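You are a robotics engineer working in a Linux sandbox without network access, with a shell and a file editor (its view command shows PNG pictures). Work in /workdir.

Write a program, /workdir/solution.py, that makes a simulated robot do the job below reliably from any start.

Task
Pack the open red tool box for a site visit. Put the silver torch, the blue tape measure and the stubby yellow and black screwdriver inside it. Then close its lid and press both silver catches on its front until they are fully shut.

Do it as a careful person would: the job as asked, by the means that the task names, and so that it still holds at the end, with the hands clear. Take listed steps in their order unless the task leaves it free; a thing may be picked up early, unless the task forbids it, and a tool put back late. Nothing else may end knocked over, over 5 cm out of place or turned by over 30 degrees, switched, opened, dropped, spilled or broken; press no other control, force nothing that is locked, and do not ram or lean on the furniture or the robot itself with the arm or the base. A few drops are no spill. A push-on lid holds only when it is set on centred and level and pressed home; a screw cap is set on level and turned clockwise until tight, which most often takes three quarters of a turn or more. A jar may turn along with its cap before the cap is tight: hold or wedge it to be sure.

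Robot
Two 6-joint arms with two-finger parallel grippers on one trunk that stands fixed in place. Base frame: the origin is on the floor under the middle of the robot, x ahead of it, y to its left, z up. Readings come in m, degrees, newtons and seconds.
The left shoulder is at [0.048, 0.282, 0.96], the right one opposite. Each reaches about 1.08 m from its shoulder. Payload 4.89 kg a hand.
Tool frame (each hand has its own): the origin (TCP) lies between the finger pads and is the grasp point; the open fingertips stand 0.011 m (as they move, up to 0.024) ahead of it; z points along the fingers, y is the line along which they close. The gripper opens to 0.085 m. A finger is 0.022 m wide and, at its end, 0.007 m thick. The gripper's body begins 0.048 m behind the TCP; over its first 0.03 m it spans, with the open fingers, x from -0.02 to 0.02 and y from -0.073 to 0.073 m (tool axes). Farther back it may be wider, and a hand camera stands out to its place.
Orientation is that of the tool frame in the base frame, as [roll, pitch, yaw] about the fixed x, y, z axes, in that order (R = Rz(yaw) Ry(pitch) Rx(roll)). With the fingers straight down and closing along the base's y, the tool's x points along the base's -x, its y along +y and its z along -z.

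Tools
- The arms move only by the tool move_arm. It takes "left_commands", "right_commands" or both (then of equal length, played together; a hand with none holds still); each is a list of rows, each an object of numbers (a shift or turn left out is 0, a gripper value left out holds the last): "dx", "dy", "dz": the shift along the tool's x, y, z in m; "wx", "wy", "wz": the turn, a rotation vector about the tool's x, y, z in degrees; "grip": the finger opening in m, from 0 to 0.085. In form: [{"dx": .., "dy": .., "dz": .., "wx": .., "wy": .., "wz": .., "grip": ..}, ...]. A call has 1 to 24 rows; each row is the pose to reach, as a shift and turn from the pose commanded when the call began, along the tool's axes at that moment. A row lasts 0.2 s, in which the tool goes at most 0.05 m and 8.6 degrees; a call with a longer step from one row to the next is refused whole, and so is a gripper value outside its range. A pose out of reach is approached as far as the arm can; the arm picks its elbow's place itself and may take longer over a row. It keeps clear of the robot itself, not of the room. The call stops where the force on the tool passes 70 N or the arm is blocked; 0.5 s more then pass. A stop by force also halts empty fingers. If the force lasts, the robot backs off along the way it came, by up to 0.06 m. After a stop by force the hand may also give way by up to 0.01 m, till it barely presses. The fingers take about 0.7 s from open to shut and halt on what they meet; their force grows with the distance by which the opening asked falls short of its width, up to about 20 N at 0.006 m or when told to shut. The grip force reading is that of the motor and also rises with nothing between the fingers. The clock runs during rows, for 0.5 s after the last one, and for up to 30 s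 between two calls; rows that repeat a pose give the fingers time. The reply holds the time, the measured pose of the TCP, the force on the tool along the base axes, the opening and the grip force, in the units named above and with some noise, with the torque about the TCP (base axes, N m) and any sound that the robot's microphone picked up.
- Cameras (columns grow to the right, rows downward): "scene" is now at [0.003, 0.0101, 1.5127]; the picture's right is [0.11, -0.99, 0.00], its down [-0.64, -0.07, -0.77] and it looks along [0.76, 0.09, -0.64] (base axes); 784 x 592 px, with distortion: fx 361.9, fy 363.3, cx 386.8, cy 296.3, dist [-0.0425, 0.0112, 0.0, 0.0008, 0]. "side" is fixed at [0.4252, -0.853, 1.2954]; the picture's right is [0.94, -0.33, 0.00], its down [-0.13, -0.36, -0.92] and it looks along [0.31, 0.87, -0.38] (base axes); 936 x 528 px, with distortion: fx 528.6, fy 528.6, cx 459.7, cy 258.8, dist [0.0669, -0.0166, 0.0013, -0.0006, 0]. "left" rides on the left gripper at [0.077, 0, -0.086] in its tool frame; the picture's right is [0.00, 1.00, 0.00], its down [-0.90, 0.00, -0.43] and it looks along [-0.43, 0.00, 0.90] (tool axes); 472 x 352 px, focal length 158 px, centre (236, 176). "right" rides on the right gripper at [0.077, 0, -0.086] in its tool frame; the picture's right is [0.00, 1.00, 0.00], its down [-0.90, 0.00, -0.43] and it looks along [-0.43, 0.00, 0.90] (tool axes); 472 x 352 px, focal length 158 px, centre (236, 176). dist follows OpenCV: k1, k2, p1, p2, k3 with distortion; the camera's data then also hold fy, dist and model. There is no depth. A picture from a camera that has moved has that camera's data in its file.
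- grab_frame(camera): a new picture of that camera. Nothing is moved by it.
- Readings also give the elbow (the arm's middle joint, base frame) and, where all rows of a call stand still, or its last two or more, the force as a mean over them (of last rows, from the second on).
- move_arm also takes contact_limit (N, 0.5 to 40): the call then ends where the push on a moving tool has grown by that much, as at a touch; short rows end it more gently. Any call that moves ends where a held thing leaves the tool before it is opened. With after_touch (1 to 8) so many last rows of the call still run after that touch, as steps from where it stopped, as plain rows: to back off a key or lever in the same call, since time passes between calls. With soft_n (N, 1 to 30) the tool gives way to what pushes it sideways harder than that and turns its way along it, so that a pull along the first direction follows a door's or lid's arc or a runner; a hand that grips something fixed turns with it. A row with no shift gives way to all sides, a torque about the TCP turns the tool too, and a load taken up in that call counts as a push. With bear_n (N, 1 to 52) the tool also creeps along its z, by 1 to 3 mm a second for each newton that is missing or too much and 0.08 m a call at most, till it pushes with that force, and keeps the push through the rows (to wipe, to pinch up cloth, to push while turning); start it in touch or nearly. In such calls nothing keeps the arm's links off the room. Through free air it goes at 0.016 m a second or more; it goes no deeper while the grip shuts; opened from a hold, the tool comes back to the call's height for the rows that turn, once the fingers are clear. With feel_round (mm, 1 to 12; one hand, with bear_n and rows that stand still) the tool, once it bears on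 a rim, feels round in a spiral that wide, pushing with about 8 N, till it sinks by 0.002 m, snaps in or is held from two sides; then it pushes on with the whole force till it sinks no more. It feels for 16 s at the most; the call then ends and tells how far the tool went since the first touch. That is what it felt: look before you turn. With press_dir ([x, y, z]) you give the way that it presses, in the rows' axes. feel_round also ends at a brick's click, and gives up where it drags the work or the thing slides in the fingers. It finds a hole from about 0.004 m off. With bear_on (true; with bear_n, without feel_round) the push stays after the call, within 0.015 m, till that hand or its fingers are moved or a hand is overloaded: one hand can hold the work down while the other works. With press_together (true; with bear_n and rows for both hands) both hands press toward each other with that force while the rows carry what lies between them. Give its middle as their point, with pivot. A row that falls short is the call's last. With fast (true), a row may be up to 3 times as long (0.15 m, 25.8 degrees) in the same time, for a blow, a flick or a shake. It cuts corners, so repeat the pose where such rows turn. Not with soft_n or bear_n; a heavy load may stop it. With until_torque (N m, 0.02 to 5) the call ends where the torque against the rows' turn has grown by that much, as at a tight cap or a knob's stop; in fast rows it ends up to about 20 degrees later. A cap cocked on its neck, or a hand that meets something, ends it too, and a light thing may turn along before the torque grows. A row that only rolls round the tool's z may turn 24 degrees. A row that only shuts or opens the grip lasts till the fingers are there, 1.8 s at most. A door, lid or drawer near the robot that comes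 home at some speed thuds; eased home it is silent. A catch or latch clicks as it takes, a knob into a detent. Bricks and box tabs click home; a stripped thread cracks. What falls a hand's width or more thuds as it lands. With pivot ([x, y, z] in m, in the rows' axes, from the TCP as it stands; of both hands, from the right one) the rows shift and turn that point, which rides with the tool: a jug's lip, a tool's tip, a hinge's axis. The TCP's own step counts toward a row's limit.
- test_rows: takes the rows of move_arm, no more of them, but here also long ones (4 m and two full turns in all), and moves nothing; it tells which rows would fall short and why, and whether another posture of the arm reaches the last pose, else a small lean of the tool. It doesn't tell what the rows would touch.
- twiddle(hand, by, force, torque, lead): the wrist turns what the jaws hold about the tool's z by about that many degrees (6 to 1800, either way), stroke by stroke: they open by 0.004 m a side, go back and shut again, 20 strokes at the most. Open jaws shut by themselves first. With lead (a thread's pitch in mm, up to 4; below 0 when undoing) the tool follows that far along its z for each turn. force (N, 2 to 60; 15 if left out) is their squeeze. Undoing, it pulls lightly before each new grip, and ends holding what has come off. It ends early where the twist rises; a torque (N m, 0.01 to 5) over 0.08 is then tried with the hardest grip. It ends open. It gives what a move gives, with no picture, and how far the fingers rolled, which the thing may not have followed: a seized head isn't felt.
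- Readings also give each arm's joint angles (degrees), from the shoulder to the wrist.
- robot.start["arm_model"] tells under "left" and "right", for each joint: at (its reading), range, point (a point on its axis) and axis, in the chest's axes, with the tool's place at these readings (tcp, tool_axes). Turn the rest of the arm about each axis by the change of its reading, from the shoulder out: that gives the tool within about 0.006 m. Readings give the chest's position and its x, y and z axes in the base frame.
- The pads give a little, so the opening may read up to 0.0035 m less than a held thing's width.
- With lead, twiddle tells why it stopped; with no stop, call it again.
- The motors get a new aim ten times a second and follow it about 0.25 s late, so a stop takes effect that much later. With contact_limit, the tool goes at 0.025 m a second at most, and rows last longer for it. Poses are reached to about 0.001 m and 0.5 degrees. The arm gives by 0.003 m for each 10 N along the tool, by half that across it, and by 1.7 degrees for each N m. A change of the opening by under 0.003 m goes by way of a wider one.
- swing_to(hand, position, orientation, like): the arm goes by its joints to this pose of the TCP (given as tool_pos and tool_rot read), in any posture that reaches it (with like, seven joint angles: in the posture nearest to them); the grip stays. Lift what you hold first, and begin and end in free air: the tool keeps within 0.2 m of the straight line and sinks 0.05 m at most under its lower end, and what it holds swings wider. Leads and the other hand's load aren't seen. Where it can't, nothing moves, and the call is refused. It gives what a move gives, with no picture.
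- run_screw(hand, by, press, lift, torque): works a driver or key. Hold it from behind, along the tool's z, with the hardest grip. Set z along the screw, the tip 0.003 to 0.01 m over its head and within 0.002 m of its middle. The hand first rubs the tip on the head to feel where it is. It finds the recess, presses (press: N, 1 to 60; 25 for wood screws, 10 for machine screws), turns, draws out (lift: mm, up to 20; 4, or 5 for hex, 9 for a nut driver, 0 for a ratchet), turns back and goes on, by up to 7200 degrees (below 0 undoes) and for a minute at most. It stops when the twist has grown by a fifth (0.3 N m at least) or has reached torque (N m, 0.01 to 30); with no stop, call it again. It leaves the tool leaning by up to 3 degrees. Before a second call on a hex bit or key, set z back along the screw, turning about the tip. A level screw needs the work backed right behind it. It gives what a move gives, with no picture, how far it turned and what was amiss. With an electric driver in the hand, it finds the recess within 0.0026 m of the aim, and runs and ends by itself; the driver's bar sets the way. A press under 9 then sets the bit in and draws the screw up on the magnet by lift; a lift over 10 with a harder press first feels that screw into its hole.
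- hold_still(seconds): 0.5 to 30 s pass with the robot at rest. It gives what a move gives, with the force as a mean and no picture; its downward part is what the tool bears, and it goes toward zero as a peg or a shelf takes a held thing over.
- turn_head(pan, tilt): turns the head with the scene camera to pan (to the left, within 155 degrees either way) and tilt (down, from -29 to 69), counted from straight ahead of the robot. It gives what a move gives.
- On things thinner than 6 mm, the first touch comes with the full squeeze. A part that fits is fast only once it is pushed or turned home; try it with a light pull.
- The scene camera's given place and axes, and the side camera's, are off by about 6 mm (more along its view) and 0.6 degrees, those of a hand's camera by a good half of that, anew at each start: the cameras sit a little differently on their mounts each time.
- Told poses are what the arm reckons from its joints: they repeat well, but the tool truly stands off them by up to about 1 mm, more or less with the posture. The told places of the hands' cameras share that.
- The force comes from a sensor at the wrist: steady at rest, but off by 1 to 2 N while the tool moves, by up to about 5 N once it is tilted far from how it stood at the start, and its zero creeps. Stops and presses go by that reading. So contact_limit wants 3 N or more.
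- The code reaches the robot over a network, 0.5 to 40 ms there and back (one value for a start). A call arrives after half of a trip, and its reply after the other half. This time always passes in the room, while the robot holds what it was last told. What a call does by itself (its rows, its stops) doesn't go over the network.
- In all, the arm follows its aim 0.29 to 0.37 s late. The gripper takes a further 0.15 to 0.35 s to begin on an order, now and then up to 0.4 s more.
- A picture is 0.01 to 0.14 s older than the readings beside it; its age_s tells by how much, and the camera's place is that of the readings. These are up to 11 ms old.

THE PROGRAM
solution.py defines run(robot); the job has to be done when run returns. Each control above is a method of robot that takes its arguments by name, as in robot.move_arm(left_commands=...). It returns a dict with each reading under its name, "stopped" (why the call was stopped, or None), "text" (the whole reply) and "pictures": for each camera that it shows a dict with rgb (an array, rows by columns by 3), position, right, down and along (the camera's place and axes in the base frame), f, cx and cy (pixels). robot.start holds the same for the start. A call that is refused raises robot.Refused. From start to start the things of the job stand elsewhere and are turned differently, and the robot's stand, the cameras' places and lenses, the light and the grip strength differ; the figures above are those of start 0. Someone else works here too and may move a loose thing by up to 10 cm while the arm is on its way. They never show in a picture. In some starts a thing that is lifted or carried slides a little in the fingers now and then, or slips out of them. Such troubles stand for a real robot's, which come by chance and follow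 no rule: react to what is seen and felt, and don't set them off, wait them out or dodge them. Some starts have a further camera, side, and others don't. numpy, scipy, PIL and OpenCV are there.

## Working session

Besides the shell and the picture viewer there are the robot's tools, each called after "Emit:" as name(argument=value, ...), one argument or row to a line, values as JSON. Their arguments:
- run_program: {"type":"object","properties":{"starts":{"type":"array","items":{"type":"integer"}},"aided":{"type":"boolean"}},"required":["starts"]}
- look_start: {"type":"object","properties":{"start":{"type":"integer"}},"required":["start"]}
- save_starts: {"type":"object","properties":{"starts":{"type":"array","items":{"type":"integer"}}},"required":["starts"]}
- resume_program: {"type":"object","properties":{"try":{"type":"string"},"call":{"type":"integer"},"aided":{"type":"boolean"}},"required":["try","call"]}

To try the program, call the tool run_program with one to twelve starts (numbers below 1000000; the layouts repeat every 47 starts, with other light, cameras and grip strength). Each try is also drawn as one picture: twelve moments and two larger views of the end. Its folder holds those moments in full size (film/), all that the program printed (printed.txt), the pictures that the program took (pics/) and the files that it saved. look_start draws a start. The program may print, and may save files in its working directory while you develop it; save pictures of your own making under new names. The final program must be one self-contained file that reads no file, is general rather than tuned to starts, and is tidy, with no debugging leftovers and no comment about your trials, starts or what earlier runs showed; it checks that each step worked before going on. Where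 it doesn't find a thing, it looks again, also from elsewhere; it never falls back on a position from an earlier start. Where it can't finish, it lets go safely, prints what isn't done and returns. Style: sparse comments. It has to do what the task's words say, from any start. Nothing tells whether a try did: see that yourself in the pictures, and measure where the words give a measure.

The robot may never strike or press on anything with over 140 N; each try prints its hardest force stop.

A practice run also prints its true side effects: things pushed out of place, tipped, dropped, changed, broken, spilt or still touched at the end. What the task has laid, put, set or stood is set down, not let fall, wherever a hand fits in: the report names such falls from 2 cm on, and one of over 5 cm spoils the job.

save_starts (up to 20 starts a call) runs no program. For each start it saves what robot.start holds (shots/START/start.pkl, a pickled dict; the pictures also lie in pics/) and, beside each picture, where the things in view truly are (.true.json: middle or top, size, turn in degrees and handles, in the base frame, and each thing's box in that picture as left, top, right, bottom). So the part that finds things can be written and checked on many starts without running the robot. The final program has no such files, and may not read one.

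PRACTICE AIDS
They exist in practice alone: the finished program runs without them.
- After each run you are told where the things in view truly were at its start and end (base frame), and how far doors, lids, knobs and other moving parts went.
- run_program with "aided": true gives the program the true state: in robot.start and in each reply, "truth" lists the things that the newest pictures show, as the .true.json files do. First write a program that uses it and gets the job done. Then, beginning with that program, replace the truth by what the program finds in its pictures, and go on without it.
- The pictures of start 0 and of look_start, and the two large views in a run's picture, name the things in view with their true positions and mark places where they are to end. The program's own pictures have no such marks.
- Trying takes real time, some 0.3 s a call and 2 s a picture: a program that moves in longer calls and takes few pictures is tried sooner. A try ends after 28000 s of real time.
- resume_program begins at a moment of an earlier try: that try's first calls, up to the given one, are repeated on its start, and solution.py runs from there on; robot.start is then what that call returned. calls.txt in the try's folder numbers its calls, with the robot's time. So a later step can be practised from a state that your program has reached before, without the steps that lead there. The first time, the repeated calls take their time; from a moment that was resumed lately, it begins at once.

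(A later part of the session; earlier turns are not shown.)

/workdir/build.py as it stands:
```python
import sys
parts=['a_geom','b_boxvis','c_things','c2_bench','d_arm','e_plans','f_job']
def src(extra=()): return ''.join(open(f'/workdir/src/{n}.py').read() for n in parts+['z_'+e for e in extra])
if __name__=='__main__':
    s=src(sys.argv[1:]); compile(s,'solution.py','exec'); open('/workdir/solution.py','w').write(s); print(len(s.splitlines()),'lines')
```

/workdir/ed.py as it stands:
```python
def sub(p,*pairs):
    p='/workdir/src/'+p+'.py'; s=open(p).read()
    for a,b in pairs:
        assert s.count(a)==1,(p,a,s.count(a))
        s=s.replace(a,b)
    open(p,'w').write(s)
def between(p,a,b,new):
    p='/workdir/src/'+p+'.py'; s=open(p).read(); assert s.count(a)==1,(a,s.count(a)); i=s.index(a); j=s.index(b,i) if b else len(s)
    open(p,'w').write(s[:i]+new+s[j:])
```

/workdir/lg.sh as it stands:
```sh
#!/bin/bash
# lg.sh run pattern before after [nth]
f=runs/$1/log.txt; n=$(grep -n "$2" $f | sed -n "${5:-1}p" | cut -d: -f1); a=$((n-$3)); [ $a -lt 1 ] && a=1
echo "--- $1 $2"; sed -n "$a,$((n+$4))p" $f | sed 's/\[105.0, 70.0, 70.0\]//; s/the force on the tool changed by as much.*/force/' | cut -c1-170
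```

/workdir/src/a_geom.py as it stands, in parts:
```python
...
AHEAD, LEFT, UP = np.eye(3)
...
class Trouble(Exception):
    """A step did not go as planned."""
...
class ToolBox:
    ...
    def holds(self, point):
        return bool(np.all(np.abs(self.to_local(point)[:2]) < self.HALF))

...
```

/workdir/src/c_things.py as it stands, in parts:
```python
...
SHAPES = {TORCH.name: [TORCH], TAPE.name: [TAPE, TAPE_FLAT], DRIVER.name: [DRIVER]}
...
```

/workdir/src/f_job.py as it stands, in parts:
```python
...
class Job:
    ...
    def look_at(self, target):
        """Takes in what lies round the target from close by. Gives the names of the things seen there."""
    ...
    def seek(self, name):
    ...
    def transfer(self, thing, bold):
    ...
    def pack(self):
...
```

Emit:
run_program(
  starts=[25,27,33,75,77,79,71,57,123,47,49,51],
  aided=true,
)

```text
start 25: the program ran to its end; ended at 329 s after 152 calls; force stops 0; side effects: none; picture: runs/019_start25/film.png
truly, at the start (base frame, m): torch middle [0.756, -0.295, 0.732], turned -154.0 degrees; tool box middle [0.695, 0.017, 0.777], turned 94.0 degrees; tape measure middle [0.824, -0.472, 0.743], turned 0.0 degrees; stubby screwdriver middle [0.852, 0.397, 0.726], turned -76.0 degrees; tool box lid middle [0.544, 0.007, 0.942], turned to 105.0 degrees (shut 0.0, open 105.0); left tool box catch middle [0.839, -0.093, 0.812], turned to 70.0 degrees (shut 0.0, open 70.0); right tool box catch middle [0.822, 0.147, 0.812], turned to 70.0 degrees (shut 0.0, open 70.0)
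truly, at the end (base frame, m): torch middle [0.667, 0.014, 0.736], turned 120.0 degrees; tool box middle [0.692, 0.018, 0.777], turned 95.0 degrees; tape measure middle [0.674, -0.115, 0.747], turned 36.0 degrees; stubby screwdriver middle [0.702, 0.147, 0.73], turned 51.0 degrees; tool box lid middle [0.686, 0.018, 0.859], turned to -0.0 degrees (shut 0.0, open 105.0); left tool box catch middle [0.813, -0.093, 0.843], turned to 0.0 degrees (shut 0.0, open 70.0); right tool box catch middle [0.793, 0.147, 0.843], turned to 0.0 degrees (shut 0.0, open 70.0)
truly, parts that move: tool box lid turns from 0 (shut) to 105 (open) degrees: 105 at the start, -0 to 105 on the way, -0 at the end; left tool box catch turns from 0 (shut) to 70 (open) degrees: 70 at the start, -0 to 70 on the way, 0 at the end; right tool box catch turns from 0 (shut) to 70 (open) degrees: 70 at the start, -0 to 70 on the way, 0 at the end; vice handle turns from 0 (shut) to -360 (open) degrees: -0.7 at the start, -0.7 to -0.7 on the way, -0.7 at the end; emergency stop button slides from 0 (shut) to 8 (open) mm: 0 at the start, 0 to 0 on the way, 0 at the end; spindle collet turns from 0 (shut) to 360 (open) degrees: 0 at the start, 0 to 0 on the way, 0 at the end; speed dial turns from 0 (shut) to 260 (open) degrees: 0 at the start, 0 to 0 on the way, 0 at the end; sliding vice jaw slides from -78 (shut) to 32 (open) mm: 0 at the start, 0 to 0 on the way, 0 at the end
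the catch did not click
Done.

start 27: the program ran to its end; ended at 462 s after 230 calls; force stops 0; side effects: none; picture: runs/019_start27/film.png
truly, at the start (base frame, m): torch middle [0.743, -0.283, 0.732], turned 178.0 degrees; tool box middle [0.803, 0.061, 0.777], turned -177.0 degrees; tape measure middle [0.846, -0.2, 0.743], turned -31.0 degrees; stubby screwdriver middle [0.861, 0.335, 0.726], turned 70.0 degrees; tool box lid middle [0.81, -0.09, 0.942], turned to 105.0 degrees (shut 0.0, open 105.0); left tool box catch middle [0.916, 0.203, 0.812], turned to 70.0 degrees (shut 0.0, open 70.0); right tool box catch middle [0.676, 0.191, 0.812], turned to 70.0 degrees (shut 0.0, open 70.0)
truly, at the end (base frame, m): torch middle [0.806, 0.045, 0.733], turned 161.0 degrees; tool box middle [0.803, 0.061, 0.777], turned -177.0 degrees; tape measure middle [0.676, 0.012, 0.747], turned -132.0 degrees; stubby screwdriver middle [0.952, 0.089, 0.73], turned 57.0 degrees; tool box lid middle [0.803, 0.055, 0.859], turned to -0.0 degrees (shut 0.0, open 105.0); left tool box catch middle [0.917, 0.178, 0.843], turned to 0.0 degrees (shut 0.0, open 70.0); right tool box catch middle [0.677, 0.166, 0.843], turned to 0.0 degrees (shut 0.0, open 70.0)
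truly, parts that move: tool box lid turns from 0 (shut) to 105 (open) degrees: 105 at the start, -0 to 105 on the way, -0 at the end; left tool box catch turns from 0 (shut) to 70 (open) degrees: 70 at the start, -0 to 70 on the way, 0 at the end; right tool box catch turns from 0 (shut) to 70 (open) degrees: 70 at the start, -0 to 70 on the way, 0 at the end; vice handle turns from 0 (shut) to -360 (open) degrees: -0.7 at the start, -0.7 to -0.7 on the way, -0.7 at the end; sliding vice jaw slides from -78 (shut) to 32 (open) mm: 0 at the start, 0 to 0 on the way, 0 at the end; emergency stop button slides from 0 (shut) to 8 (open) mm: 0 at the start, 0 to 0 on the way, 0 at the end; spindle collet turns from 0 (shut) to 360 (open) degrees: 0 at the start, 0 to 0 on the way, 0 at the end; speed dial turns from 0 (shut) to 260 (open) degrees: 0 at the start, 0 to 0 on the way, 0 at the end
the torch has moved
Done.

start 33: the program ran to its end; ended at 320 s after 154 calls; force stops 0; side effects: none; picture: runs/019_start33/film.png
truly, at the start (base frame, m): torch middle [0.792, -0.379, 0.732], turned 94.0 degrees; tool box middle [0.736, -0.035, 0.777], turned -88.0 degrees; tape measure middle [0.638, -0.381, 0.743], turned 97.0 degrees; stubby screwdriver middle [0.775, 0.52, 0.726], turned -71.0 degrees; tool box lid middle [0.887, -0.031, 0.942], turned to 105.0 degrees (shut 0.0, open 105.0); left tool box catch middle [0.597, 0.081, 0.812], turned to 70.0 degrees (shut 0.0, open 70.0); right tool box catch middle [0.603, -0.159, 0.812], turned to 70.0 degrees (shut 0.0, open 70.0)
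truly, at the end (base frame, m): torch middle [0.748, -0.03, 0.736], turned 61.0 degrees; tool box middle [0.736, -0.035, 0.777], turned -88.0 degrees; tape measure middle [0.76, -0.163, 0.747], turned -47.0 degrees; stubby screwdriver middle [0.696, 0.093, 0.73], turned 130.0 degrees; tool box lid middle [0.742, -0.035, 0.859], turned to -0.0 degrees (shut 0.0, open 105.0); left tool box catch middle [0.622, 0.082, 0.843], turned to 0.0 degrees (shut 0.0, open 70.0); right tool box catch middle [0.628, -0.158, 0.843], turned to 0.0 degrees (shut 0.0, open 70.0)
truly, parts that move: tool box lid turns from 0 (shut) to 105 (open) degrees: 105 at the start, -0 to 105 on the way, -0 at the end; left tool box catch turns from 0 (shut) to 70 (open) degrees: 70 at the start, -0 to 70 on the way, 0 at the end; right tool box catch turns from 0 (shut) to 70 (open) degrees: 70 at the start, -0 to 70 on the way, 0 at the end; vice handle turns from 0 (shut) to -360 (open) degrees: -0.7 at the start, -0.7 to -0.7 on the way, -0.7 at the end; sliding vice jaw slides from -78 (shut) to 32 (open) mm: 0 at the start, 0 to 0 on the way, 0 at the end; emergency stop button slides from 0 (shut) to 8 (open) mm: 0 at the start, 0 to 0 on the way, 0 at the end; speed dial turns from 0 (shut) to 260 (open) degrees: 0 at the start, 0 to 0 on the way, 0 at the end; run switch turns from 0 (shut) to 70 (open) degrees: 0 at the start, 0 to 0 on the way, 0 at the end
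the grip missed the screwdriver
Done.

start 75: the program ran to its end; ended at 292 s after 137 calls; force stops 0; side effects: none; picture: runs/019_start75/film.png
truly, at the start (base frame, m): torch middle [0.633, -0.359, 0.732], turned 160.0 degrees; tool box middle [0.669, 0.145, 0.777], turned 88.0 degrees; tape measure middle [0.77, -0.32, 0.743], turned 155.0 degrees; stubby screwdriver middle [0.72, 0.641, 0.726], turned 103.0 degrees; tool box lid middle [0.518, 0.15, 0.942], turned to 105.0 degrees (shut 0.0, open 105.0); left tool box catch middle [0.801, 0.02, 0.812], turned to 70.0 degrees (shut 0.0, open 70.0); right tool box catch middle [0.809, 0.26, 0.812], turned to 70.0 degrees (shut 0.0, open 70.0)
truly, at the end (base frame, m): torch middle [0.654, 0.15, 0.736], turned 121.0 degrees; tool box middle [0.667, 0.145, 0.777], turned 88.0 degrees; tape measure middle [0.652, 0.015, 0.747], turned -47.0 degrees; stubby screwdriver middle [0.686, 0.277, 0.73], turned 45.0 degrees; tool box lid middle [0.661, 0.146, 0.859], turned to -0.0 degrees (shut 0.0, open 105.0); left tool box catch middle [0.775, 0.022, 0.843], turned to 0.0 degrees (shut 0.0, open 70.0); right tool box catch middle [0.782, 0.262, 0.843], turned to 0.0 degrees (shut 0.0, open 70.0)
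truly, parts that move: tool box lid turns from 0 (shut) to 105 (open) degrees: 105 at the start, -0 to 105 on the way, -0 at the end; left tool box catch turns from 0 (shut) to 70 (open) degrees: 70 at the start, -0 to 70 on the way, 0 at the end; right tool box catch turns from 0 (shut) to 70 (open) degrees: 70 at the start, -0 to 70 on the way, 0 at the end; vice handle turns from 0 (shut) to -360 (open) degrees: -0.7 at the start, -0.7 to -0.7 on the way, -0.7 at the end; sliding vice jaw slides from -78 (shut) to 32 (open) mm: 0 at the start, 0 to 0 on the way, 0 at the end; emergency stop button slides from 0 (shut) to 8 (open) mm: 0 at the start, 0 to 0 on the way, 0 at the end; speed dial turns from 0 (shut) to 260 (open) degrees: 0 at the start, 0 to 0 on the way, 0 at the end; run switch turns from 0 (shut) to 70 (open) degrees: 0 at the start, 0 to 0 on the way, 0 at the end
Done.

start 77: the program ran to its end; ended at 280 s after 129 calls; force stops 0; side effects: none; picture: runs/019_start77/film.png
truly, at the start (base frame, m): torch middle [0.69, -0.289, 0.732], turned 68.0 degrees; tool box middle [0.731, 0.08, 0.777], turned -104.0 degrees; tape measure middle [0.797, -0.327, 0.743], turned -176.0 degrees; stubby screwdriver middle [0.707, 0.528, 0.726], turned 99.0 degrees; tool box lid middle [0.878, 0.043, 0.942], turned to 105.0 degrees (shut 0.0, open 105.0); left tool box catch middle [0.628, 0.229, 0.812], turned to 70.0 degrees (shut 0.0, open 70.0); right tool box catch middle [0.57, -0.004, 0.812], turned to 70.0 degrees (shut 0.0, open 70.0)
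truly, at the end (base frame, m): torch middle [0.745, 0.075, 0.736], turned 59.0 degrees; tool box middle [0.731, 0.08, 0.777], turned -104.0 degrees; tape measure middle [0.748, -0.063, 0.747], turned 117.0 degrees; stubby screwdriver middle [0.739, 0.217, 0.73], turned 126.0 degrees; tool box lid middle [0.737, 0.078, 0.859], turned to -0.0 degrees (shut 0.0, open 105.0); left tool box catch middle [0.652, 0.223, 0.843], turned to 0.0 degrees (shut 0.0, open 70.0); right tool box catch middle [0.594, -0.01, 0.843], turned to 0.0 degrees (shut 0.0, open 70.0)
truly, parts that move: tool box lid turns from 0 (shut) to 105 (open) degrees: 105 at the start, -0 to 105 on the way, -0 at the end; left tool box catch turns from 0 (shut) to 70 (open) degrees: 70 at the start, -0 to 70 on the way, 0 at the end; right tool box catch turns from 0 (shut) to 70 (open) degrees: 70 at the start, -0 to 70 on the way, 0 at the end; sliding vice jaw slides from -78 (shut) to 32 (open) mm: 0 at the start, 0 to 0 on the way, 0 at the end; vice handle turns from 0 (shut) to -360 (open) degrees: -0.7 at the start, -0.7 to -0.7 on the way, -0.7 at the end; emergency stop button slides from 0 (shut) to 8 (open) mm: 0 at the start, 0 to 0 on the way, 0 at the end; speed dial turns from 0 (shut) to 260 (open) degrees: 0 at the start, 0 to 0 on the way, 0 at the end; run switch turns from 0 (shut) to 70 (open) degrees: 0 at the start, 0 to 0 on the way, 0 at the end
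Done.

start 79: the program ran to its end; ended at 301 s after 139 calls; force stops 0; side effects: none; picture: runs/019_start79/film.png
truly, at the start (base frame, m): torch middle [0.817, -0.321, 0.732], turned -163.0 degrees; tool box middle [0.746, -0.037, 0.777], turned -83.0 degrees; tape measure middle [0.809, -0.434, 0.743], turned 38.0 degrees; stubby screwdriver middle [0.869, 0.449, 0.726], turned 31.0 degrees; tool box lid middle [0.896, -0.018, 0.942], turned to 105.0 degrees (shut 0.0, open 105.0); left tool box catch middle [0.596, 0.065, 0.812], turned to 70.0 degrees (shut 0.0, open 70.0); right tool box catch middle [0.626, -0.173, 0.812], turned to 70.0 degrees (shut 0.0, open 70.0)
truly, at the end (base frame, m): torch middle [0.755, -0.042, 0.736], turned -108.0 degrees; tool box middle [0.746, -0.037, 0.777], turned -83.0 degrees; tape measure middle [0.802, -0.161, 0.747], turned -39.0 degrees; stubby screwdriver middle [0.698, 0.085, 0.73], turned 141.0 degrees; tool box lid middle [0.752, -0.036, 0.859], turned to -0.0 degrees (shut 0.0, open 105.0); left tool box catch middle [0.621, 0.068, 0.843], turned to 0.0 degrees (shut 0.0, open 70.0); right tool box catch middle [0.651, -0.17, 0.843], turned to 0.0 degrees (shut 0.0, open 70.0)
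truly, parts that move: tool box lid turns from 0 (shut) to 105 (open) degrees: 105 at the start, -0 to 105 on the way, -0 at the end; left tool box catch turns from 0 (shut) to 70 (open) degrees: 70 at the start, -0 to 70 on the way, 0 at the end; right tool box catch turns from 0 (shut) to 70 (open) degrees: 70 at the start, -0 to 70 on the way, 0 at the end; vice handle turns from 0 (shut) to -360 (open) degrees: -0.7 at the start, -0.7 to -0.7 on the way, -0.7 at the end; sliding vice jaw slides from -78 (shut) to 32 (open) mm: 0 at the start, 0 to 0 on the way, 0 at the end; emergency stop button slides from 0 (shut) to 8 (open) mm: 0 at the start, 0 to 0 on the way, 0 at the end; speed dial turns from 0 (shut) to 260 (open) degrees: 0 at the start, 0 to 0 on the way, 0 at the end; spindle collet turns from 0 (shut) to 360 (open) degrees: 0 at the start, 0 to 0 on the way, 0 at the end
Done.

start 71: the program ran to its end; ended at 280 s after 135 calls; force stops 0; side effects: none; picture: runs/019_start71/film.png
truly, at the start (base frame, m): torch middle [0.774, -0.189, 0.732], turned -175.0 degrees; tool box middle [0.774, 0.103, 0.777], turned 90.0 degrees; tape measure middle [0.672, -0.289, 0.743], turned -171.0 degrees; stubby screwdriver middle [0.651, 0.447, 0.726], turned 13.0 degrees; tool box lid middle [0.623, 0.102, 0.942], turned to 105.0 degrees (shut 0.0, open 105.0); left tool box catch middle [0.91, -0.017, 0.812], turned to 70.0 degrees (shut 0.0, open 70.0); right tool box catch middle [0.91, 0.223, 0.812], turned to 70.0 degrees (shut 0.0, open 70.0)
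truly, at the end (base frame, m): torch middle [0.749, 0.1, 0.736], turned -84.0 degrees; tool box middle [0.774, 0.103, 0.777], turned 90.0 degrees; tape measure middle [0.738, -0.041, 0.747], turned 54.0 degrees; stubby screwdriver middle [0.781, 0.241, 0.73], turned 40.0 degrees; tool box lid middle [0.768, 0.103, 0.859], turned to -0.0 degrees (shut 0.0, open 105.0); left tool box catch middle [0.885, -0.017, 0.843], turned to 0.0 degrees (shut 0.0, open 70.0); right tool box catch middle [0.885, 0.223, 0.843], turned to 0.0 degrees (shut 0.0, open 70.0)
truly, parts that move: tool box lid turns from 0 (shut) to 105 (open) degrees: 105 at the start, -0 to 105 on the way, -0 at the end; left tool box catch turns from 0 (shut) to 70 (open) degrees: 70 at the start, 0 to 70 on the way, 0 at the end; right tool box catch turns from 0 (shut) to 70 (open) degrees: 70 at the start, -0 to 70 on the way, 0 at the end; vice handle turns from 0 (shut) to -360 (open) degrees: -0.7 at the start, -0.7 to -0.7 on the way, -0.7 at the end; sliding vice jaw slides from -78 (shut) to 32 (open) mm: 0 at the start, 0 to 0 on the way, 0 at the end; emergency stop button slides from 0 (shut) to 8 (open) mm: 0 at the start, 0 to 0 on the way, 0 at the end; speed dial turns from 0 (shut) to 260 (open) degrees: 0 at the start, 0 to 0 on the way, 0 at the end; run switch turns from 0 (shut) to 70 (open) degrees: 0 at the start, 0 to 0 on the way, 0 at the end
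Done.

start 57: the program ran to its end; ended at 269 s after 127 calls; force stops 0; side effects: none; picture: runs/019_start57/film.png
truly, at the start (base frame, m): torch middle [0.796, -0.434, 0.732], turned 83.0 degrees; tool box middle [0.723, 0.023, 0.777], turned 97.0 degrees; tape measure middle [0.671, -0.508, 0.743], turned 26.0 degrees; stubby screwdriver middle [0.756, 0.601, 0.726], turned -172.0 degrees; tool box lid middle [0.573, 0.004, 0.942], turned to 105.0 degrees (shut 0.0, open 105.0); left tool box catch middle [0.873, -0.079, 0.812], turned to 70.0 degrees (shut 0.0, open 70.0); right tool box catch middle [0.843, 0.159, 0.812], turned to 70.0 degrees (shut 0.0, open 70.0)
truly, at the end (base frame, m): torch middle [0.711, 0.023, 0.736], turned 135.0 degrees; tool box middle [0.723, 0.023, 0.777], turned 97.0 degrees; tape measure middle [0.716, -0.102, 0.747], turned 70.0 degrees; stubby screwdriver middle [0.689, 0.146, 0.73], turned -43.0 degrees; tool box lid middle [0.717, 0.022, 0.859], turned to -0.0 degrees (shut 0.0, open 105.0); left tool box catch middle [0.848, -0.082, 0.843], turned to 0.0 degrees (shut 0.0, open 70.0); right tool box catch middle [0.818, 0.156, 0.843], turned to 0.0 degrees (shut 0.0, open 70.0)
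truly, parts that move: tool box lid turns from 0 (shut) to 105 (open) degrees: 105 at the start, -0 to 105 on the way, -0 at the end; left tool box catch turns from 0 (shut) to 70 (open) degrees: 70 at the start, -0 to 70 on the way, 0 at the end; right tool box catch turns from 0 (shut) to 70 (open) degrees: 70 at the start, -0 to 70 on the way, 0 at the end; vice handle turns from 0 (shut) to -360 (open) degrees: -0.7 at the start, -0.7 to -0.7 on the way, -0.7 at the end; sliding vice jaw slides from -78 (shut) to 32 (open) mm: 0 at the start, 0 to 0 on the way, 0 at the end; emergency stop button slides from 0 (shut) to 8 (open) mm: 0 at the start, 0 to 0 on the way, 0 at the end; speed dial turns from 0 (shut) to 260 (open) degrees: 0 at the start, 0 to 0 on the way, 0 at the end; run switch turns from 0 (shut) to 70 (open) degrees: 0 at the start, 0 to 0 on the way, 0 at the end
Done.

start 123: the program ran to its end; ended at 335 s after 156 calls; force stops 0; side effects: none; picture: runs/019_start123/film.png
truly, at the start (base frame, m): torch middle [0.753, -0.224, 0.732], turned -155.0 degrees; tool box middle [0.821, 0.106, 0.777], turned 11.0 degrees; tape measure middle [0.871, -0.435, 0.743], turned 3.0 degrees; stubby screwdriver middle [0.727, 0.443, 0.726], turned 141.0 degrees; tool box lid middle [0.791, 0.254, 0.942], turned to 105.0 degrees (shut 0.0, open 105.0); left tool box catch middle [0.731, -0.051, 0.812], turned to 70.0 degrees (shut 0.0, open 70.0); right tool box catch middle [0.966, -0.003, 0.812], turned to 70.0 degrees (shut 0.0, open 70.0)
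truly, at the end (base frame, m): torch middle [0.822, 0.097, 0.736], turned -19.0 degrees; tool box middle [0.821, 0.106, 0.777], turned 11.0 degrees; tape measure middle [0.679, 0.117, 0.747], turned 144.0 degrees; stubby screwdriver middle [0.916, 0.156, 0.73], turned 46.0 degrees; tool box lid middle [0.82, 0.112, 0.859], turned to -0.0 degrees (shut 0.0, open 105.0); left tool box catch middle [0.726, -0.027, 0.843], turned to 0.0 degrees (shut 0.0, open 70.0); right tool box catch middle [0.961, 0.021, 0.843], turned to 0.0 degrees (shut 0.0, open 70.0)
truly, parts that move: tool box lid turns from 0 (shut) to 105 (open) degrees: 105 at the start, -0 to 105 on the way, -0 at the end; left tool box catch turns from 0 (shut) to 70 (open) degrees: 70 at the start, -0 to 70 on the way, 0 at the end; right tool box catch turns from 0 (shut) to 70 (open) degrees: 70 at the start, -0 to 70 on the way, 0 at the end; vice handle turns from 0 (shut) to -360 (open) degrees: -0.7 at the start, -0.7 to -0.7 on the way, -0.7 at the end; sliding vice jaw slides from -78 (shut) to 32 (open) mm: 0 at the start, 0 to 0 on the way, 0 at the end; spindle collet turns from 0 (shut) to 360 (open) degrees: 0 at the start, 0 to 0 on the way, 0 at the end; emergency stop button slides from 0 (shut) to 8 (open) mm: 0 at the start, 0 to 0 on the way, 0 at the end; speed dial turns from 0 (shut) to 260 (open) degrees: 0 at the start, 0 to 0 on the way, 0 at the end
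Done.

start 47: the program ran to its end; ended at 285 s after 132 calls; force stops 0; side effects: none; picture: runs/019_start47/film.png
truly, at the start (base frame, m): torch middle [0.788, -0.33, 0.732], turned 135.0 degrees; tool box middle [0.803, 0.0, 0.777], turned -90.0 degrees; tape measure middle [0.653, -0.279, 0.743], turned -44.0 degrees; stubby screwdriver middle [0.828, 0.489, 0.726], turned -60.0 degrees; tool box lid middle [0.954, 0.0, 0.942], turned to 105.0 degrees (shut 0.0, open 105.0); left tool box catch middle [0.667, 0.12, 0.812], turned to 70.0 degrees (shut 0.0, open 70.0); right tool box catch middle [0.667, -0.12, 0.812], turned to 70.0 degrees (shut 0.0, open 70.0)
truly, at the end (base frame, m): torch middle [0.802, -0.001, 0.736], turned 63.0 degrees; tool box middle [0.803, 0.0, 0.777], turned -90.0 degrees; tape measure middle [0.81, -0.132, 0.747], turned -118.0 degrees; stubby screwdriver middle [0.827, 0.12, 0.73], turned -42.0 degrees; tool box lid middle [0.809, 0.0, 0.859], turned to -0.0 degrees (shut 0.0, open 105.0); left tool box catch middle [0.692, 0.12, 0.843], turned to 0.0 degrees (shut 0.0, open 70.0); right tool box catch middle [0.692, -0.12, 0.843], turned to 0.0 degrees (shut 0.0, open 70.0)
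truly, parts that move: tool box lid turns from 0 (shut) to 105 (open) degrees: 105 at the start, -0 to 105 on the way, -0 at the end; left tool box catch turns from 0 (shut) to 70 (open) degrees: 70 at the start, -0 to 70 on the way, 0 at the end; right tool box catch turns from 0 (shut) to 70 (open) degrees: 70 at the start, -0 to 70 on the way, 0 at the end; vice handle turns from 0 (shut) to -360 (open) degrees: -0.7 at the start, -0.7 to -0.7 on the way, -0.7 at the end; sliding vice jaw slides from -78 (shut) to 32 (open) mm: 0 at the start, 0 to 0 on the way, 0 at the end; spindle collet turns from 0 (shut) to 360 (open) degrees: 0 at the start, 0 to 0 on the way, 0 at the end; emergency stop button slides from 0 (shut) to 8 (open) mm: 0 at the start, 0 to 0 on the way, 0 at the end; speed dial turns from 0 (shut) to 260 (open) degrees: 0 at the start, 0 to 0 on the way, 0 at the end
Done.

start 49: the program ran to its end; ended at 275 s after 130 calls; force stops 0; side effects: none; picture: runs/019_start49/film.png
truly, at the start (base frame, m): torch middle [0.705, -0.202, 0.732], turned -149.0 degrees; tool box middle [0.803, 0.1, 0.777], turned -90.0 degrees; tape measure middle [0.637, -0.453, 0.743], turned 147.0 degrees; stubby screwdriver middle [0.622, 0.372, 0.726], turned -88.0 degrees; tool box lid middle [0.954, 0.1, 0.942], turned to 105.0 degrees (shut 0.0, open 105.0); left tool box catch middle [0.667, 0.22, 0.812], turned to 70.0 degrees (shut 0.0, open 70.0); right tool box catch middle [0.667, -0.02, 0.812], turned to 70.0 degrees (shut 0.0, open 70.0)
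truly, at the end (base frame, m): torch middle [0.814, 0.095, 0.736], turned 66.0 degrees; tool box middle [0.803, 0.1, 0.777], turned -90.0 degrees; tape measure middle [0.844, -0.026, 0.747], turned -44.0 degrees; stubby screwdriver middle [0.771, 0.227, 0.73], turned 134.0 degrees; tool box lid middle [0.809, 0.1, 0.859], turned to -0.0 degrees (shut 0.0, open 105.0); left tool box catch middle [0.692, 0.22, 0.843], turned to 0.0 degrees (shut 0.0, open 70.0); right tool box catch middle [0.692, -0.02, 0.843], turned to 0.0 degrees (shut 0.0, open 70.0)
truly, parts that move: tool box lid turns from 0 (shut) to 105 (open) degrees: 105 at the start, -0 to 105 on the way, -0 at the end; left tool box catch turns from 0 (shut) to 70 (open) degrees: 70 at the start, -0 to 70 on the way, 0 at the end; right tool box catch turns from 0 (shut) to 70 (open) degrees: 70 at the start, -0 to 70 on the way, 0 at the end; vice handle turns from 0 (shut) to -360 (open) degrees: -0.7 at the start, -0.7 to -0.7 on the way, -0.7 at the end; sliding vice jaw slides from -78 (shut) to 32 (open) mm: 0 at the start, 0 to 0 on the way, 0 at the end; spindle collet turns from 0 (shut) to 360 (open) degrees: 0 at the start, 0 to 0 on the way, 0 at the end; emergency stop button slides from 0 (shut) to 8 (open) mm: 0 at the start, 0 to 0 on the way, 0 at the end
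Done.

start 51: the program ran to its end; ended at 316 s after 155 calls; force stops 0; side effects: none; picture: runs/019_start51/film.png
truly, at the start (base frame, m): torch middle [0.844, -0.432, 0.732], turned -110.0 degrees; tool box middle [0.77, 0.044, 0.777], turned -100.0 degrees; tape measure middle [0.705, -0.278, 0.743], turned -21.0 degrees; stubby screwdriver middle [0.821, 0.481, 0.726], turned 64.0 degrees; tool box lid middle [0.918, 0.017, 0.942], turned to 105.0 degrees (shut 0.0, open 105.0); left tool box catch middle [0.658, 0.187, 0.812], turned to 70.0 degrees (shut 0.0, open 70.0); right tool box catch middle [0.615, -0.049, 0.812], turned to 70.0 degrees (shut 0.0, open 70.0)
truly, at the end (base frame, m): torch middle [0.774, 0.044, 0.736], turned -68.0 degrees; tool box middle [0.77, 0.044, 0.777], turned -100.0 degrees; tape measure middle [0.719, -0.078, 0.747], turned 34.0 degrees; stubby screwdriver middle [0.817, 0.161, 0.73], turned 45.0 degrees; tool box lid middle [0.776, 0.043, 0.859], turned to -0.0 degrees (shut 0.0, open 105.0); left tool box catch middle [0.683, 0.183, 0.843], turned to 0.0 degrees (shut 0.0, open 70.0); right tool box catch middle [0.639, -0.053, 0.843], turned to 0.0 degrees (shut 0.0, open 70.0)
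truly, parts that move: tool box lid turns from 0 (shut) to 105 (open) degrees: 105 at the start, -0 to 105 on the way, -0 at the end; left tool box catch turns from 0 (shut) to 70 (open) degrees: 70 at the start, -0 to 70 on the way, 0 at the end; right tool box catch turns from 0 (shut) to 70 (open) degrees: 70 at the start, -0 to 70 on the way, 0 at the end; sliding vice jaw slides from -78 (shut) to 32 (open) mm: 0 at the start, 0 to 0 on the way, 0 at the end; emergency stop button slides from 0 (shut) to 8 (open) mm: 0 at the start, 0 to 0 on the way, 0 at the end; speed dial turns from 0 (shut) to 260 (open) degrees: 0 at the start, 0 to 0 on the way, 0 at the end; run switch turns from 0 (shut) to 70 (open) degrees: 0 at the start, 0 to 0 on the way, 0 at the end; spindle collet turns from 0 (shut) to 360 (open) degrees: 0 at the start, 0 to 0 on the way, 0 at the end
the left arm did not arrive (stopped in row 3 (left hand): the held thing left the tool; the commanded pose is now the measured one)
Done.
```

```bash
cd /workdir && python3 sumlog.py 019
```

```text
019_start123 boxerr 6 [0, 0, 0, 0] tr0 tr2 tr0* tr3 li1 pr0 pi7 pr0 pr0 pi0 pr0 []
019_start25 boxerr 3 [1, 0, 2, 1] tr1 tr1 tr6 li1 pr2 pi0 pr2 pr2 pi0 pr2 pr2 pi0 pr2 ['the catch did not click']
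019_start27 boxerr 4 [3, 3, 3, 4] tr0* tr0* tr0 tr1* tr1 tr2 li1 pr0 pi0 pr0 pr0 pi0 pr0 ['the torch has moved']
019_start33 boxerr 4 [1, 1, 1, 1] tr0 tr0 tr1 tr1 li2 pr0 pi0 pr0 pr0 pi0 pr0 ['the grip missed the screwdriver']
019_start47 boxerr 3 [0, 0, 1, 1] tr0 tr0 tr2 li4 pr0 pi0 pr0 pr0 pi0 pr0 []
019_start49 boxerr 3 [2, 2, 3, 2] tr0 tr1 tr0 li3 pr0 pi0 pr0 pr0 pi0 pr0 []
019_start51 boxerr 3 [2, 2, 2, 2] tr0 tr1 tr0 tr0 li2 pr0 pi0 pr0 pr0 pi0 pr0 [' the held thing left the tool; the comma@seek screwdr', 'the left arm did not arrive (stopped in row 3 (left hand): the held thing left the tool; the commanded pose is now the measured one)']
019_start57 boxerr 4 [1, 1, 0, 0] tr1 tr0 tr6 li1 pr2 pi0 pr2 pr3 pi1 pr4 []
019_start71 boxerr 1 [1, 1, 1, 1] tr2 tr3 tr1 li2 pr43 pi1 pr7 pr4 pi2 pr4 []
019_start75 boxerr 4 [1, 3, 2, 1] tr0 tr1 tr1 li1 pr6 pi0 pr2 pr2 pi0 pr2 []
019_start77 boxerr 4 [2, 3, 2, 3] tr1 tr2 tr1 li1 pr0 pi0 pr0 pr0 pi0 pr0 []
019_start79 boxerr 4 [1, 3, 3, 3] tr0 tr0 tr0 li2 pr0 pi0 pr0 pr0 pi0 pr0 []
```

```bash
cd /workdir && ./lg.sh 019_start25 'TROUBLE' 8 1 | cut -c1-220; ./lg.sh 019_start27 'TROUBLE' 2 0 | cut -c1-220;  ./lg.sh 019_start51 'TROUBLE' 5 14 | cut -c1-200; grep -h -A3 -E 'mv . 24 5 ' runs/01[789]_start{7,26,18,57,71,75}/log.txt | grep -E 'mv . [0-9]+ [45] ' | cut -c1-150
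```

```text
--- 019_start25 TROUBLE
364   mv r 3  0.0 t 251 [ 854. -251.  927.] gap 0.0 26.0 F [-0.7, 2.5, 1.4] [-0.0, 70.0, 0.0]  
364 route 2 [ -2.6  70.5  28.6  24.9  46.9 -32.4]
367   mv r 12   t 254 [ 884. -147.  847.] gap 0.0 25.7 F [-0.5, 3.0, 1.2] [-0.0, 70.0, 0.0]  
369 box ['s', 'r'] [686.4  18.6   5.1] 0 err [0.9 1.1 0.4] moved False pic 48
373   mv r 24 5  t 259 [ 866. -114.  798.] gap 0.0 26.1 F [-0.8, 3.5, 0.9] [-0.0, 69.9, 0.0]  
376   mv r 12 5  t 262 [ 853. -115.  838.] gap 0.0 26.9 F [-1.3, 2.3, -0.3] [-0.0, 24.4, 0.0]  
379   mv r 24 4  t 266 [ 841. -116.  840.] gap 0.0 26.2 F [-0.9, 3.1, 0.8] [-0.0, 17.6, 0.0]  stopped in row 14 (right hand): force
380   mv r 4   t 267 [ 869. -168.  884.] gap 0.0 26.4 F [-0.4, 3.7, 1.4] [-0.0, 17.6, 0.0]  
380 TROUBLE the catch did not click
380 == shut_catch -0.12 1
--- 019_start27 TROUBLE
53   mv r 15   t 36 [ 773. -294.  824.] gap 57.3 0.0 F [0.2, -0.8, -0.8]   
54 find torch ['r'] pic 11 [(0.18, 0.04, [729.0, -303.0], 225)] ([0.752, -0.36, 0.73], -174.0, 67)
54 TROUBLE the torch has moved
--- 019_start51 TROUBLE
177 find screwdriver ['l'] pic 24 [(0.76, 0.033, [820.0, 478.0], 63)] ([0.821, 0.481, 0.726], 64.0, 0)
180   mv l 18 6  t 120 [809. 458. 738.] gap 63.2 0.1 F [-1.2, -1.1, 0.6]   
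182   mv l 3  0.0 t 121 [809. 458. 737.] gap 36.0 26.3 F [-2.1, -1.1, -0.3]   
184   mv l 5   t 123 [810. 455. 823.] gap 20.7 2.0 F [-0.8, -0.5, 0.2]   
185   mv l 14   t 124 [812. 438. 832.] gap 0.0 21.6 F [-1.8, -1.2, 1.0]   stopped in row 3 (left hand): the held thing left the tool; the commanded p
185 TROUBLE the left arm did not arrive (stopped in row 3 (left hand): the held thing left the tool; the commanded pose is now the measured one)
186   mv l 3  0.0 t 125 [812. 439. 832.] gap 0.0 22.2 F [-1.5, -0.7, 0.7]   
186 == seek screwdriver
186 look [812. 439. 710.]
187 plan_vantage left 7.9
187 plan_vantage right 15.1
187 route 2 [ 20.4  46.8  51.8   7.9 -10.3 -50. ]
189   mv l 5   t 127 [837. 520. 942.] gap 0.0 22.2 F [-0.5, -0.3, -0.9]   
191   mv l 3  0.085 t 129 [837. 520. 942.] gap 85.2 0.1 F [-0.4, -0.6, -0.7]   
193   mv l 3   t 130 [793. 489. 952.] gap 85.2 0.0 F [0.7, -0.9, -0.1]   
195   mv l 3   t 132 [854. 468. 952.] gap 85.2 0.0 F [0.1, -0.5, -0.3]   
198 box ['l', 'l', 'l', 's'] [776.6  39.7 169.5] 105 err [-0.4 -3.2  0.1] moved False pic 28
205 find torch ['l', 'l', 'l'] pic 28 [(0.2, 0.04, [789.0, 205.0], 270), (0.2, 0.04, [740.0, 229.0], 225)] ([0.774, 0.044, 0.736], -68.0, 0)
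206 find tape measure ['l', 'l', 'l'] pic 28 [] ([0.719, -0.078, 0.747], 34.0, 1)
206 find screwdriver ['l', 'l', 'l'] pic 28 [(0.72, 0.033, [807.0, 291.0], 207), (0.72, 0.033, [807.0, 291.0], 207)] ([0.808, 0.293, 0.726], -151.0, 22)
235   mv l 24 5  t 237 [924. 264. 840.] gap 0.0 22.9 F [-1.4, -0.1, 0.2] [-0.0, 70.0, 28.6]  
236   mv l 1 5  t 238 [921. 265. 844.] gap 0.0 23.1 F [-1.6, 0.5, -0.1] [-0.0, 70.0, 28.6]  
239   mv l 24 4  t 243 [900. 265. 844.] gap 0.0 24.0 F [-0.8, 0.4, 0.6] [-0.0, 70.0, 0.0] click stopped in row 23 (left hand): the force on the tool c
277   mv r 24 5  t 280 [914. -31. 802.] gap 0.0 25.0 F [0.6, -3.1, 2.8] [-0.0, 64.3, 0.0]  
279   mv r 11 5  t 283 [901. -30. 839.] gap 0.0 24.9 F [1.0, -2.8, 1.3] [-0.0, 21.8, 0.0]  
283   mv r 24 4  t 288 [882. -28. 839.] gap 0.0 25.1 F [1.6, -2.6, 2.6] [-0.0, -0.0, 0.0] click stopped in row 23 (right hand): the force on the tool 
278   mv l 24 5  t 239 [928. 231. 798.] gap 0.0 18.7 F [-0.8, -0.7, -3.8] [-0.0, 70.0, 70.0]  
280   mv l 12 5  t 242 [916. 232. 838.] gap 0.0 18.6 F [-0.9, -0.2, -4.6] [-0.0, 70.0, 26.1]  
284   mv l 24 4  t 248 [895. 231. 839.] gap 0.0 18.3 F [-0.1, 0.7, -3.4] [-0.0, 70.0, -0.0] click stopped in row 24 (left hand): the force on the tool
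320   mv r 24 5  t 283 [930. -63. 798.] gap 0.0 19.0 F [2.2, -2.0, -0.7] [-0.0, 68.8, 0.0]  
322   mv r 12 5  t 286 [918. -63. 839.] gap 0.0 18.4 F [1.9, -3.5, -1.5] [-0.0, 22.4, 0.0]  
326   mv r 24 4  t 291 [896. -63. 839.] gap 0.0 18.4 F [3.1, -2.0, 0.8] [-0.0, -0.0, 0.0] click stopped in row 24 (right hand): the force on the tool 
292   mv l 24 5  t 248 [877. 183. 798.] gap 0.0 19.3 F [1.9, 0.5, -5.1] [-0.0, 70.0, 69.1]  
296   mv l 12 5  t 251 [866. 183. 839.] gap 0.0 19.9 F [1.9, 0.4, -4.2] [-0.0, 70.0, 23.5]  
301   mv l 24 4  t 256 [847. 181. 839.] gap 0.0 19.4 F [2.2, 0.7, -4.0] [-0.0, 70.0, -0.0] click stopped in row 22 (left hand): the force on the tool 
344   mv r 24 5  t 291 [ 903. -109.  802.] gap 0.0 17.7 F [0.3, 0.5, 1.4] [-0.0, 65.8, 0.0]  
347   mv r 11 5  t 294 [ 891. -110.  839.] gap 0.0 17.3 F [-0.5, -0.5, 1.0] [-0.0, 23.4, 0.0]  
352   mv r 24 4  t 298 [ 872. -110.  839.] gap 0.0 17.2 F [0.6, 1.2, 2.0] [-0.0, -0.0, 0.0] click stopped in row 22 (right hand): the force on the too
318   mv l 24 5  t 215 [863. 188. 798.] gap 0.0 32.0 F [-0.2, -0.6, -1.0] [-0.0, 70.0, 69.9]  
322   mv l 12 5  t 218 [851. 186. 839.] gap 0.0 32.4 F [-0.8, -0.8, -1.0] [-0.0, 70.0, 23.5]  
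328   mv l 24 4  t 223 [834. 183. 839.] gap 0.0 32.1 F [0.3, -1.2, -1.2] [-0.0, 70.0, -0.0] click stopped in row 21 (left hand): the force on the tool
368   mv r 24 5  t 255 [ 900. -103.  798.] gap 0.0 32.0 F [2.8, -2.3, -0.4] [-0.0, 69.9, 0.0]  
371   mv r 12 5  t 258 [ 888. -104.  839.] gap 0.0 32.1 F [2.5, -3.2, -2.4] [-0.0, 24.3, 0.0]  
375   mv r 24 4  t 263 [ 868. -107.  839.] gap 0.0 32.6 F [3.8, -2.2, -0.5] [-0.0, -0.0, 0.0] click stopped in row 22 (right hand): the force on the t
275   mv l 24 5  t 224 [925. 251. 835.] gap 0.0 22.4 F [-1.0, 0.2, 1.3] [-0.0, 70.0, 28.4]  
277   mv l 2 5  t 225 [920. 250. 842.] gap 0.0 22.9 F [-0.3, 0.7, 0.9] [-0.0, 70.0, 24.0]  
283   mv l 24 4  t 231 [900. 250. 843.] gap 0.0 22.8 F [-0.2, 0.5, 1.5] [-0.0, 70.0, -0.0] click stopped in row 24 (left hand): the force on the tool 
336   mv r 24 5  t 265 [934. -43. 800.] gap 0.0 21.1 F [-2.7, 0.5, -1.4] [-0.0, 66.5, 0.0]  
340   mv r 11 5  t 268 [921. -44. 838.] gap 0.0 21.9 F [-3.6, -0.9, -2.3] [-0.0, 23.8, 0.0]  
345   mv r 24 4  t 274 [900. -43. 839.] gap 0.0 21.7 F [-3.5, 0.4, -0.5] [-0.0, 0.0, 0.0] click stopped in row 24 (right hand): the force on the tool 
324   mv l 24 5  t 240 [826. 286. 832.] gap 0.0 29.9 F [0.6, 2.1, 0.1] [-0.0, 70.0, 31.5]  
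325   mv l 2 5  t 241 [820. 287. 840.] gap 0.0 30.0 F [0.9, 3.7, -0.8] [-0.0, 70.0, 22.5]  
331   mv l 24 4  t 245 [803. 286. 840.] gap 0.0 30.7 F [2.7, 2.3, -1.0] [-0.0, 70.0, -0.0] click stopped in row 21 (left hand): the force on the tool 
377   mv r 24 5  t 278 [826.  -5. 802.] gap 0.0 30.4 F [0.4, 1.5, 0.6] [-0.0, 65.4, 0.0]  
382   mv r 11 5  t 281 [813.  -5. 840.] gap 0.0 30.1 F [-0.1, 1.4, 1.6] [-0.0, 22.8, 0.0]  
387   mv r 24 4  t 286 [796.  -4. 840.] gap 0.0 30.5 F [1.4, 1.8, 1.2] [-0.0, -0.0, 0.0] click stopped in row 22 (right hand): the force on the tool c
```

```bash
cd /workdir && export OMP_NUM_THREADS=1; python3 - <<'E'
from ed import sub, between
sub('f_job',("step=0.001, contact_limit=4)","step=0.001, contact_limit=6)"))
sub('e_plans',("(foremost - box.CATCH_FACE)[:, None] * AHEAD\n","(foremost - box.CATCH_FACE)[:, None] * AHEAD + 0.003 * UP\n"))
between('f_job','    def pack(self):','    # Closing','''    def pack(self):
        setbacks = dict.fromkeys(SHAPES, 0)
        while self.unpacked():
            name = min(self.unpacked(), key=lambda name: setbacks[name] // 2)
            if setbacks[name] >= 8:
                raise Trouble(f"gave up on the {name}")
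            try:
                thing = self.seek(name)
                if not self.box.holds(thing.spot):
                    self.transfer(thing, bold=setbacks[name] >= 3)
                if self.box.holds(self.things[name].spot):
                    self.packed.add(name)
                setbacks[name] += 0.4
            except Trouble as trouble:
                print(trouble)
                setbacks[name] += 1 if name in self.things else 4

    def check_contents(self):
        """Strikes from the packed things those that turn up outside the box."""
        seen = self.look_at(self.box.origin)
        for name in SHAPES:
            if name not in seen:
                laid = self.things[name]
                self.packed.remove(name)
                try:
                    self.seek(name)
                except Trouble:
                    print(f"the {name} was set down in the box, but can't be seen there")
                    self.things[name] = laid
                if self.box.holds(self.things[name].spot):
                    self.packed.add(name)

''')
sub('f_job',('''    def not_done(self):
        left = [f"pack the {name}" for name in SHAPES if name not in self.packed]
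''','''    def unpacked(self):
        return [name for name in SHAPES if name not in self.packed]

    def not_done(self):
        left = [f"pack the {name}" for name in self.unpacked()]
'''),("for name in SHAPES.keys() - self.packed:","for name in self.unpacked():"),("[(0.016, SHAPES.keys() - self.packed)]","[(0.016, self.unpacked())]"))
E
python3 build.py dev; python3 - <<'E'
import re,glob
# in-box detection scores at the contents check
import collections
S=collections.defaultdict(list)
for d in sorted(glob.glob('/workdir/runs/01[789]*')):
    L=open(d+'/log.txt').read().splitlines()
    i=[k for k,l in enumerate(L) if '== close_lid 0' in l][0]
    for l in L[i-4:i-1]:
        m=re.search(r'find (\w+).*pic \d+ \[\(([\d.]+)',l)
        S[m.group(1) if m else 'none'].append((float(m.group(2)) if m else 0,d[-7:]))
for k,v in S.items(): print(k,sorted(v)[:6],len(v))
E
```

```text
1517 lines
torch [(0.41, '_start3'), (0.42, 'start20'), (0.44, 'start49'), (0.48, 'start77'), (0.52, 'start47'), (0.53, '_start6')] 30
tape [(0.35, 'start79'), (0.36, 'start27'), (0.37, 'start20'), (0.4, '_start6'), (0.41, 'start11'), (0.41, 'start49')] 30
screwdriver [(0.41, '_start3'), (0.44, 'start19'), (0.44, 'start27'), (0.45, '_start4'), (0.45, '_start6'), (0.46, '_start8')] 30
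```

```bash
cd /workdir && grep -B2 'held thing left' runs/00[3-9]*/log.txt | grep ' mv ' | cut -c1-175; grep -h -B1 -A6 'grip missed' runs/017_start{9,11}/log.txt runs/018_start17/log.txt runs/019_start33/log.txt | grep -e 'look' | head; for r in 017_start9 017_start11 018_start17 019_start33; do grep -A16 'grip missed' runs/$r/log.txt | grep find | cut -c1-200; done
```

```text
runs/007_start13/log.txt-22   mv r 18 6  t 23 [ 771. -249.  737.] gap 55.3 F [0.0, -0.3, 0.1] [105.0, 70.0, 70.0]  
runs/007_start13/log.txt-23   mv r 3  0.0 t 24 [ 771. -250.  737.] gap 29.5 F [0.2, -0.3, 0.3] [105.0, 70.0, 70.0]  
runs/007_start13/log.txt:25   mv r 5   t 26 [ 771. -249.  823.] gap 0.0 F [0.4, 0.0, -0.2] [105.0, 70.0, 70.0]  stopped in row 5 (right hand): the held thing left the tool; th
runs/007_start13/log.txt-49   mv r 3  0.0 t 49 [ 748. -554.  754.] gap 32.0 F [-0.5, 0.1, 0.7] [105.0, 70.0, 70.0]  
runs/007_start13/log.txt-51   mv r 5   t 50 [ 745. -538.  836.] gap 32.0 F [0.8, -0.7, -2.5] [105.0, 70.0, 70.0]  
runs/007_start13/log.txt:53   mv r 24   t 53 [ 782. -279.  892.] gap 0.0 F [-0.2, 0.4, 0.3] [105.0, 70.0, 70.0] thud stopped in row 13 (right hand): the held thing left the to
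runs/007_start5/log.txt-22   mv r 18 6  t 21 [ 794. -258.  742.] gap 55.3 F [0.3, 0.9, -0.8] [105.0, 70.0, 70.0]  
runs/007_start5/log.txt-23   mv r 3  0.0 t 23 [ 795. -258.  742.] gap 30.0 F [0.8, 0.2, 0.0] [105.0, 70.0, 70.0]  
runs/007_start5/log.txt:25   mv r 5   t 25 [ 756. -256.  817.] gap 0.0 F [0.7, 0.8, -1.2] [105.0, 70.0, 70.0]  stopped in row 5 (right hand): the held thing left the tool; the
runs/008_start13/log.txt-152   mv l 17 6  t 130 [826. 291. 740.] gap 63.3 F [0.0, 0.5, 0.0] [105.0, 70.0, 70.0]  
runs/008_start13/log.txt-154   mv l 3  0.0 t 132 [827. 291. 741.] gap 36.5 F [0.0, 0.6, 0.0] [105.0, 70.0, 70.0]  
runs/008_start13/log.txt:156   mv l 5   t 134 [844. 302. 822.] gap 0.0 F [0.3, 0.1, -0.4] [105.0, 70.0, 70.0]  stopped in row 5 (left hand): the held thing left the tool; the 
runs/008_start13/log.txt-373   mv r 3  0.0 t 307 [ 774. -245.  739.] gap 29.5 F [0.2, 0.6, 0.5] [105.0, 70.0, 70.0]  
runs/008_start13/log.txt-375   mv r 5   t 309 [ 769. -239.  823.] gap 29.5 F [0.3, 0.3, -1.9] [105.0, 70.0, 70.0]  
runs/008_start13/log.txt:376   mv r 22   t 311 [ 792. -173.  874.] gap 0.0 F [0.0, 0.7, 0.4] [105.0, 70.0, 70.0]  stopped in row 7 (right hand): the held thing left the tool; 
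runs/008_start13/log.txt-407   mv r 5   t 339 [ 790. -223.  823.] gap 0.0 F [-0.1, 0.6, 0.5] [105.0, 70.0, 70.0]  
runs/008_start13/log.txt:407   mv r 3  0.0 t 339 [ 790. -223.  823.] gap 0.0 F [0.3, 0.3, 0.4] [105.0, 70.0, 70.0]  stopped in row 1 (right hand): the held thing left the tool
runs/009_start29/log.txt-432   mv r 3  0.0 t 447 [974. -44. 841.] gap 12.4 F [-34.4, -12.7, 1.7] [-0.0, 70.0, 45.7]  
runs/009_start29/log.txt-434   mv r 24 5  t 448 [974. -45. 840.] gap 0.0 F [-5.5, -3.9, 2.3] [-0.0, 70.0, 50.1]  stopped in row 3 (right hand): the force on the tool changed b
runs/009_start29/log.txt:435   mv r 5   t 449 [974. -42. 880.] gap 0.0 F [-0.2, -2.1, 1.6] [-0.0, 70.0, 22.4]  stopped in row 5 (right hand): the held thing left the tool; the
runs/009_start7/log.txt-40   mv r 18 6  t 31 [ 710. -234.  740.] gap 57.3 F [-0.1, -0.1, 0.0] [105.0, 70.0, 70.0]  
runs/009_start7/log.txt-41   mv r 3  0.0 t 33 [ 710. -234.  740.] gap 29.6 F [0.1, -1.1, -0.3] [105.0, 70.0, 70.0]  
runs/009_start7/log.txt:43   mv r 5   t 35 [ 690. -224.  821.] gap 0.0 F [0.5, -0.5, -0.6] [105.0, 70.0, 70.0]  stopped in row 5 (right hand): the held thing left the tool; th
276 look [716.1 650.5 710. ]
44 look [ 832. -258.  710.]
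200 look [680.4 464.  710. ]
140 look [773.5 521.2 710. ]
287 find torch ['l', 'l', 'l'] pic 50 [(0.33, 0.04, [720.0, 812.0], 90), (0.31, 0.04, [776.0, 748.0], 180)] ([0.749, 0.046, 0.736], -161.0, 0)
287 find tape measure ['l', 'l', 'l'] pic 50 [] ([0.874, 0.014, 0.747], -51.0, 1)
287 find screwdriver ['l', 'l', 'l'] pic 50 [(0.74, 0.033, [654.0, 661.0], 63), (0.73, 0.033, [653.0, 661.0], 426)] ([0.652, 0.658, 0.726], 65.0, 0)
56 find torch ['r', 'r', 'r'] pic 12 [(0.67, 0.04, [805.0, -191.0], 14), (0.66, 0.04, [807.0, -190.0], 14)] ([0.805, -0.192, 0.732], 14.0, 0)
57 find tape measure ['r', 'r', 'r'] pic 12 [(0.5, 0.067, [882.0, -447.0], 270), (0.14, 0.036, [874.0, -451.0], 108)] ([0.88, -0.45, 0.743], -92.0, 1)
57 find screwdriver ['r', 'r', 'r'] pic 12 [] ([0.851, 0.398, 0.726], -132.0, 0)
217 find torch ['l', 'l', 'l'] pic 31 [(0.15, 0.04, [880.0, 698.0], 52), (0.11, 0.04, [855.0, 451.0], 345)] ([0.751, 0.075, 0.736], -19.0, 0)
218 find tape measure ['l', 'l', 'l'] pic 31 [] ([0.634, 0.037, 0.747], 167.0, 1)
219 find screwdriver ['l', 'l', 'l'] pic 31 [(0.7, 0.033, [771.0, 480.0], 327), (0.7, 0.033, [771.0, 480.0], 327)] ([0.769, 0.481, 0.726], -32.0, 0)
156 find torch ['l', 'l', 'l'] pic 28 [(0.3, 0.04, [680.0, 793.0], 297), (0.16, 0.04, [656.0, 747.0], -26)] ([0.748, -0.03, 0.736], 61.0, 0)
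156 find tape measure ['l', 'l', 'l'] pic 28 [] ([0.76, -0.163, 0.747], -47.0, 1)
157 find screwdriver ['l', 'l', 'l'] pic 28 [(0.68, 0.033, [754.0, 439.0], 294), (0.68, 0.033, [754.0, 439.0], 294)] ([0.753, 0.438, 0.726], -67.0, 0)
```

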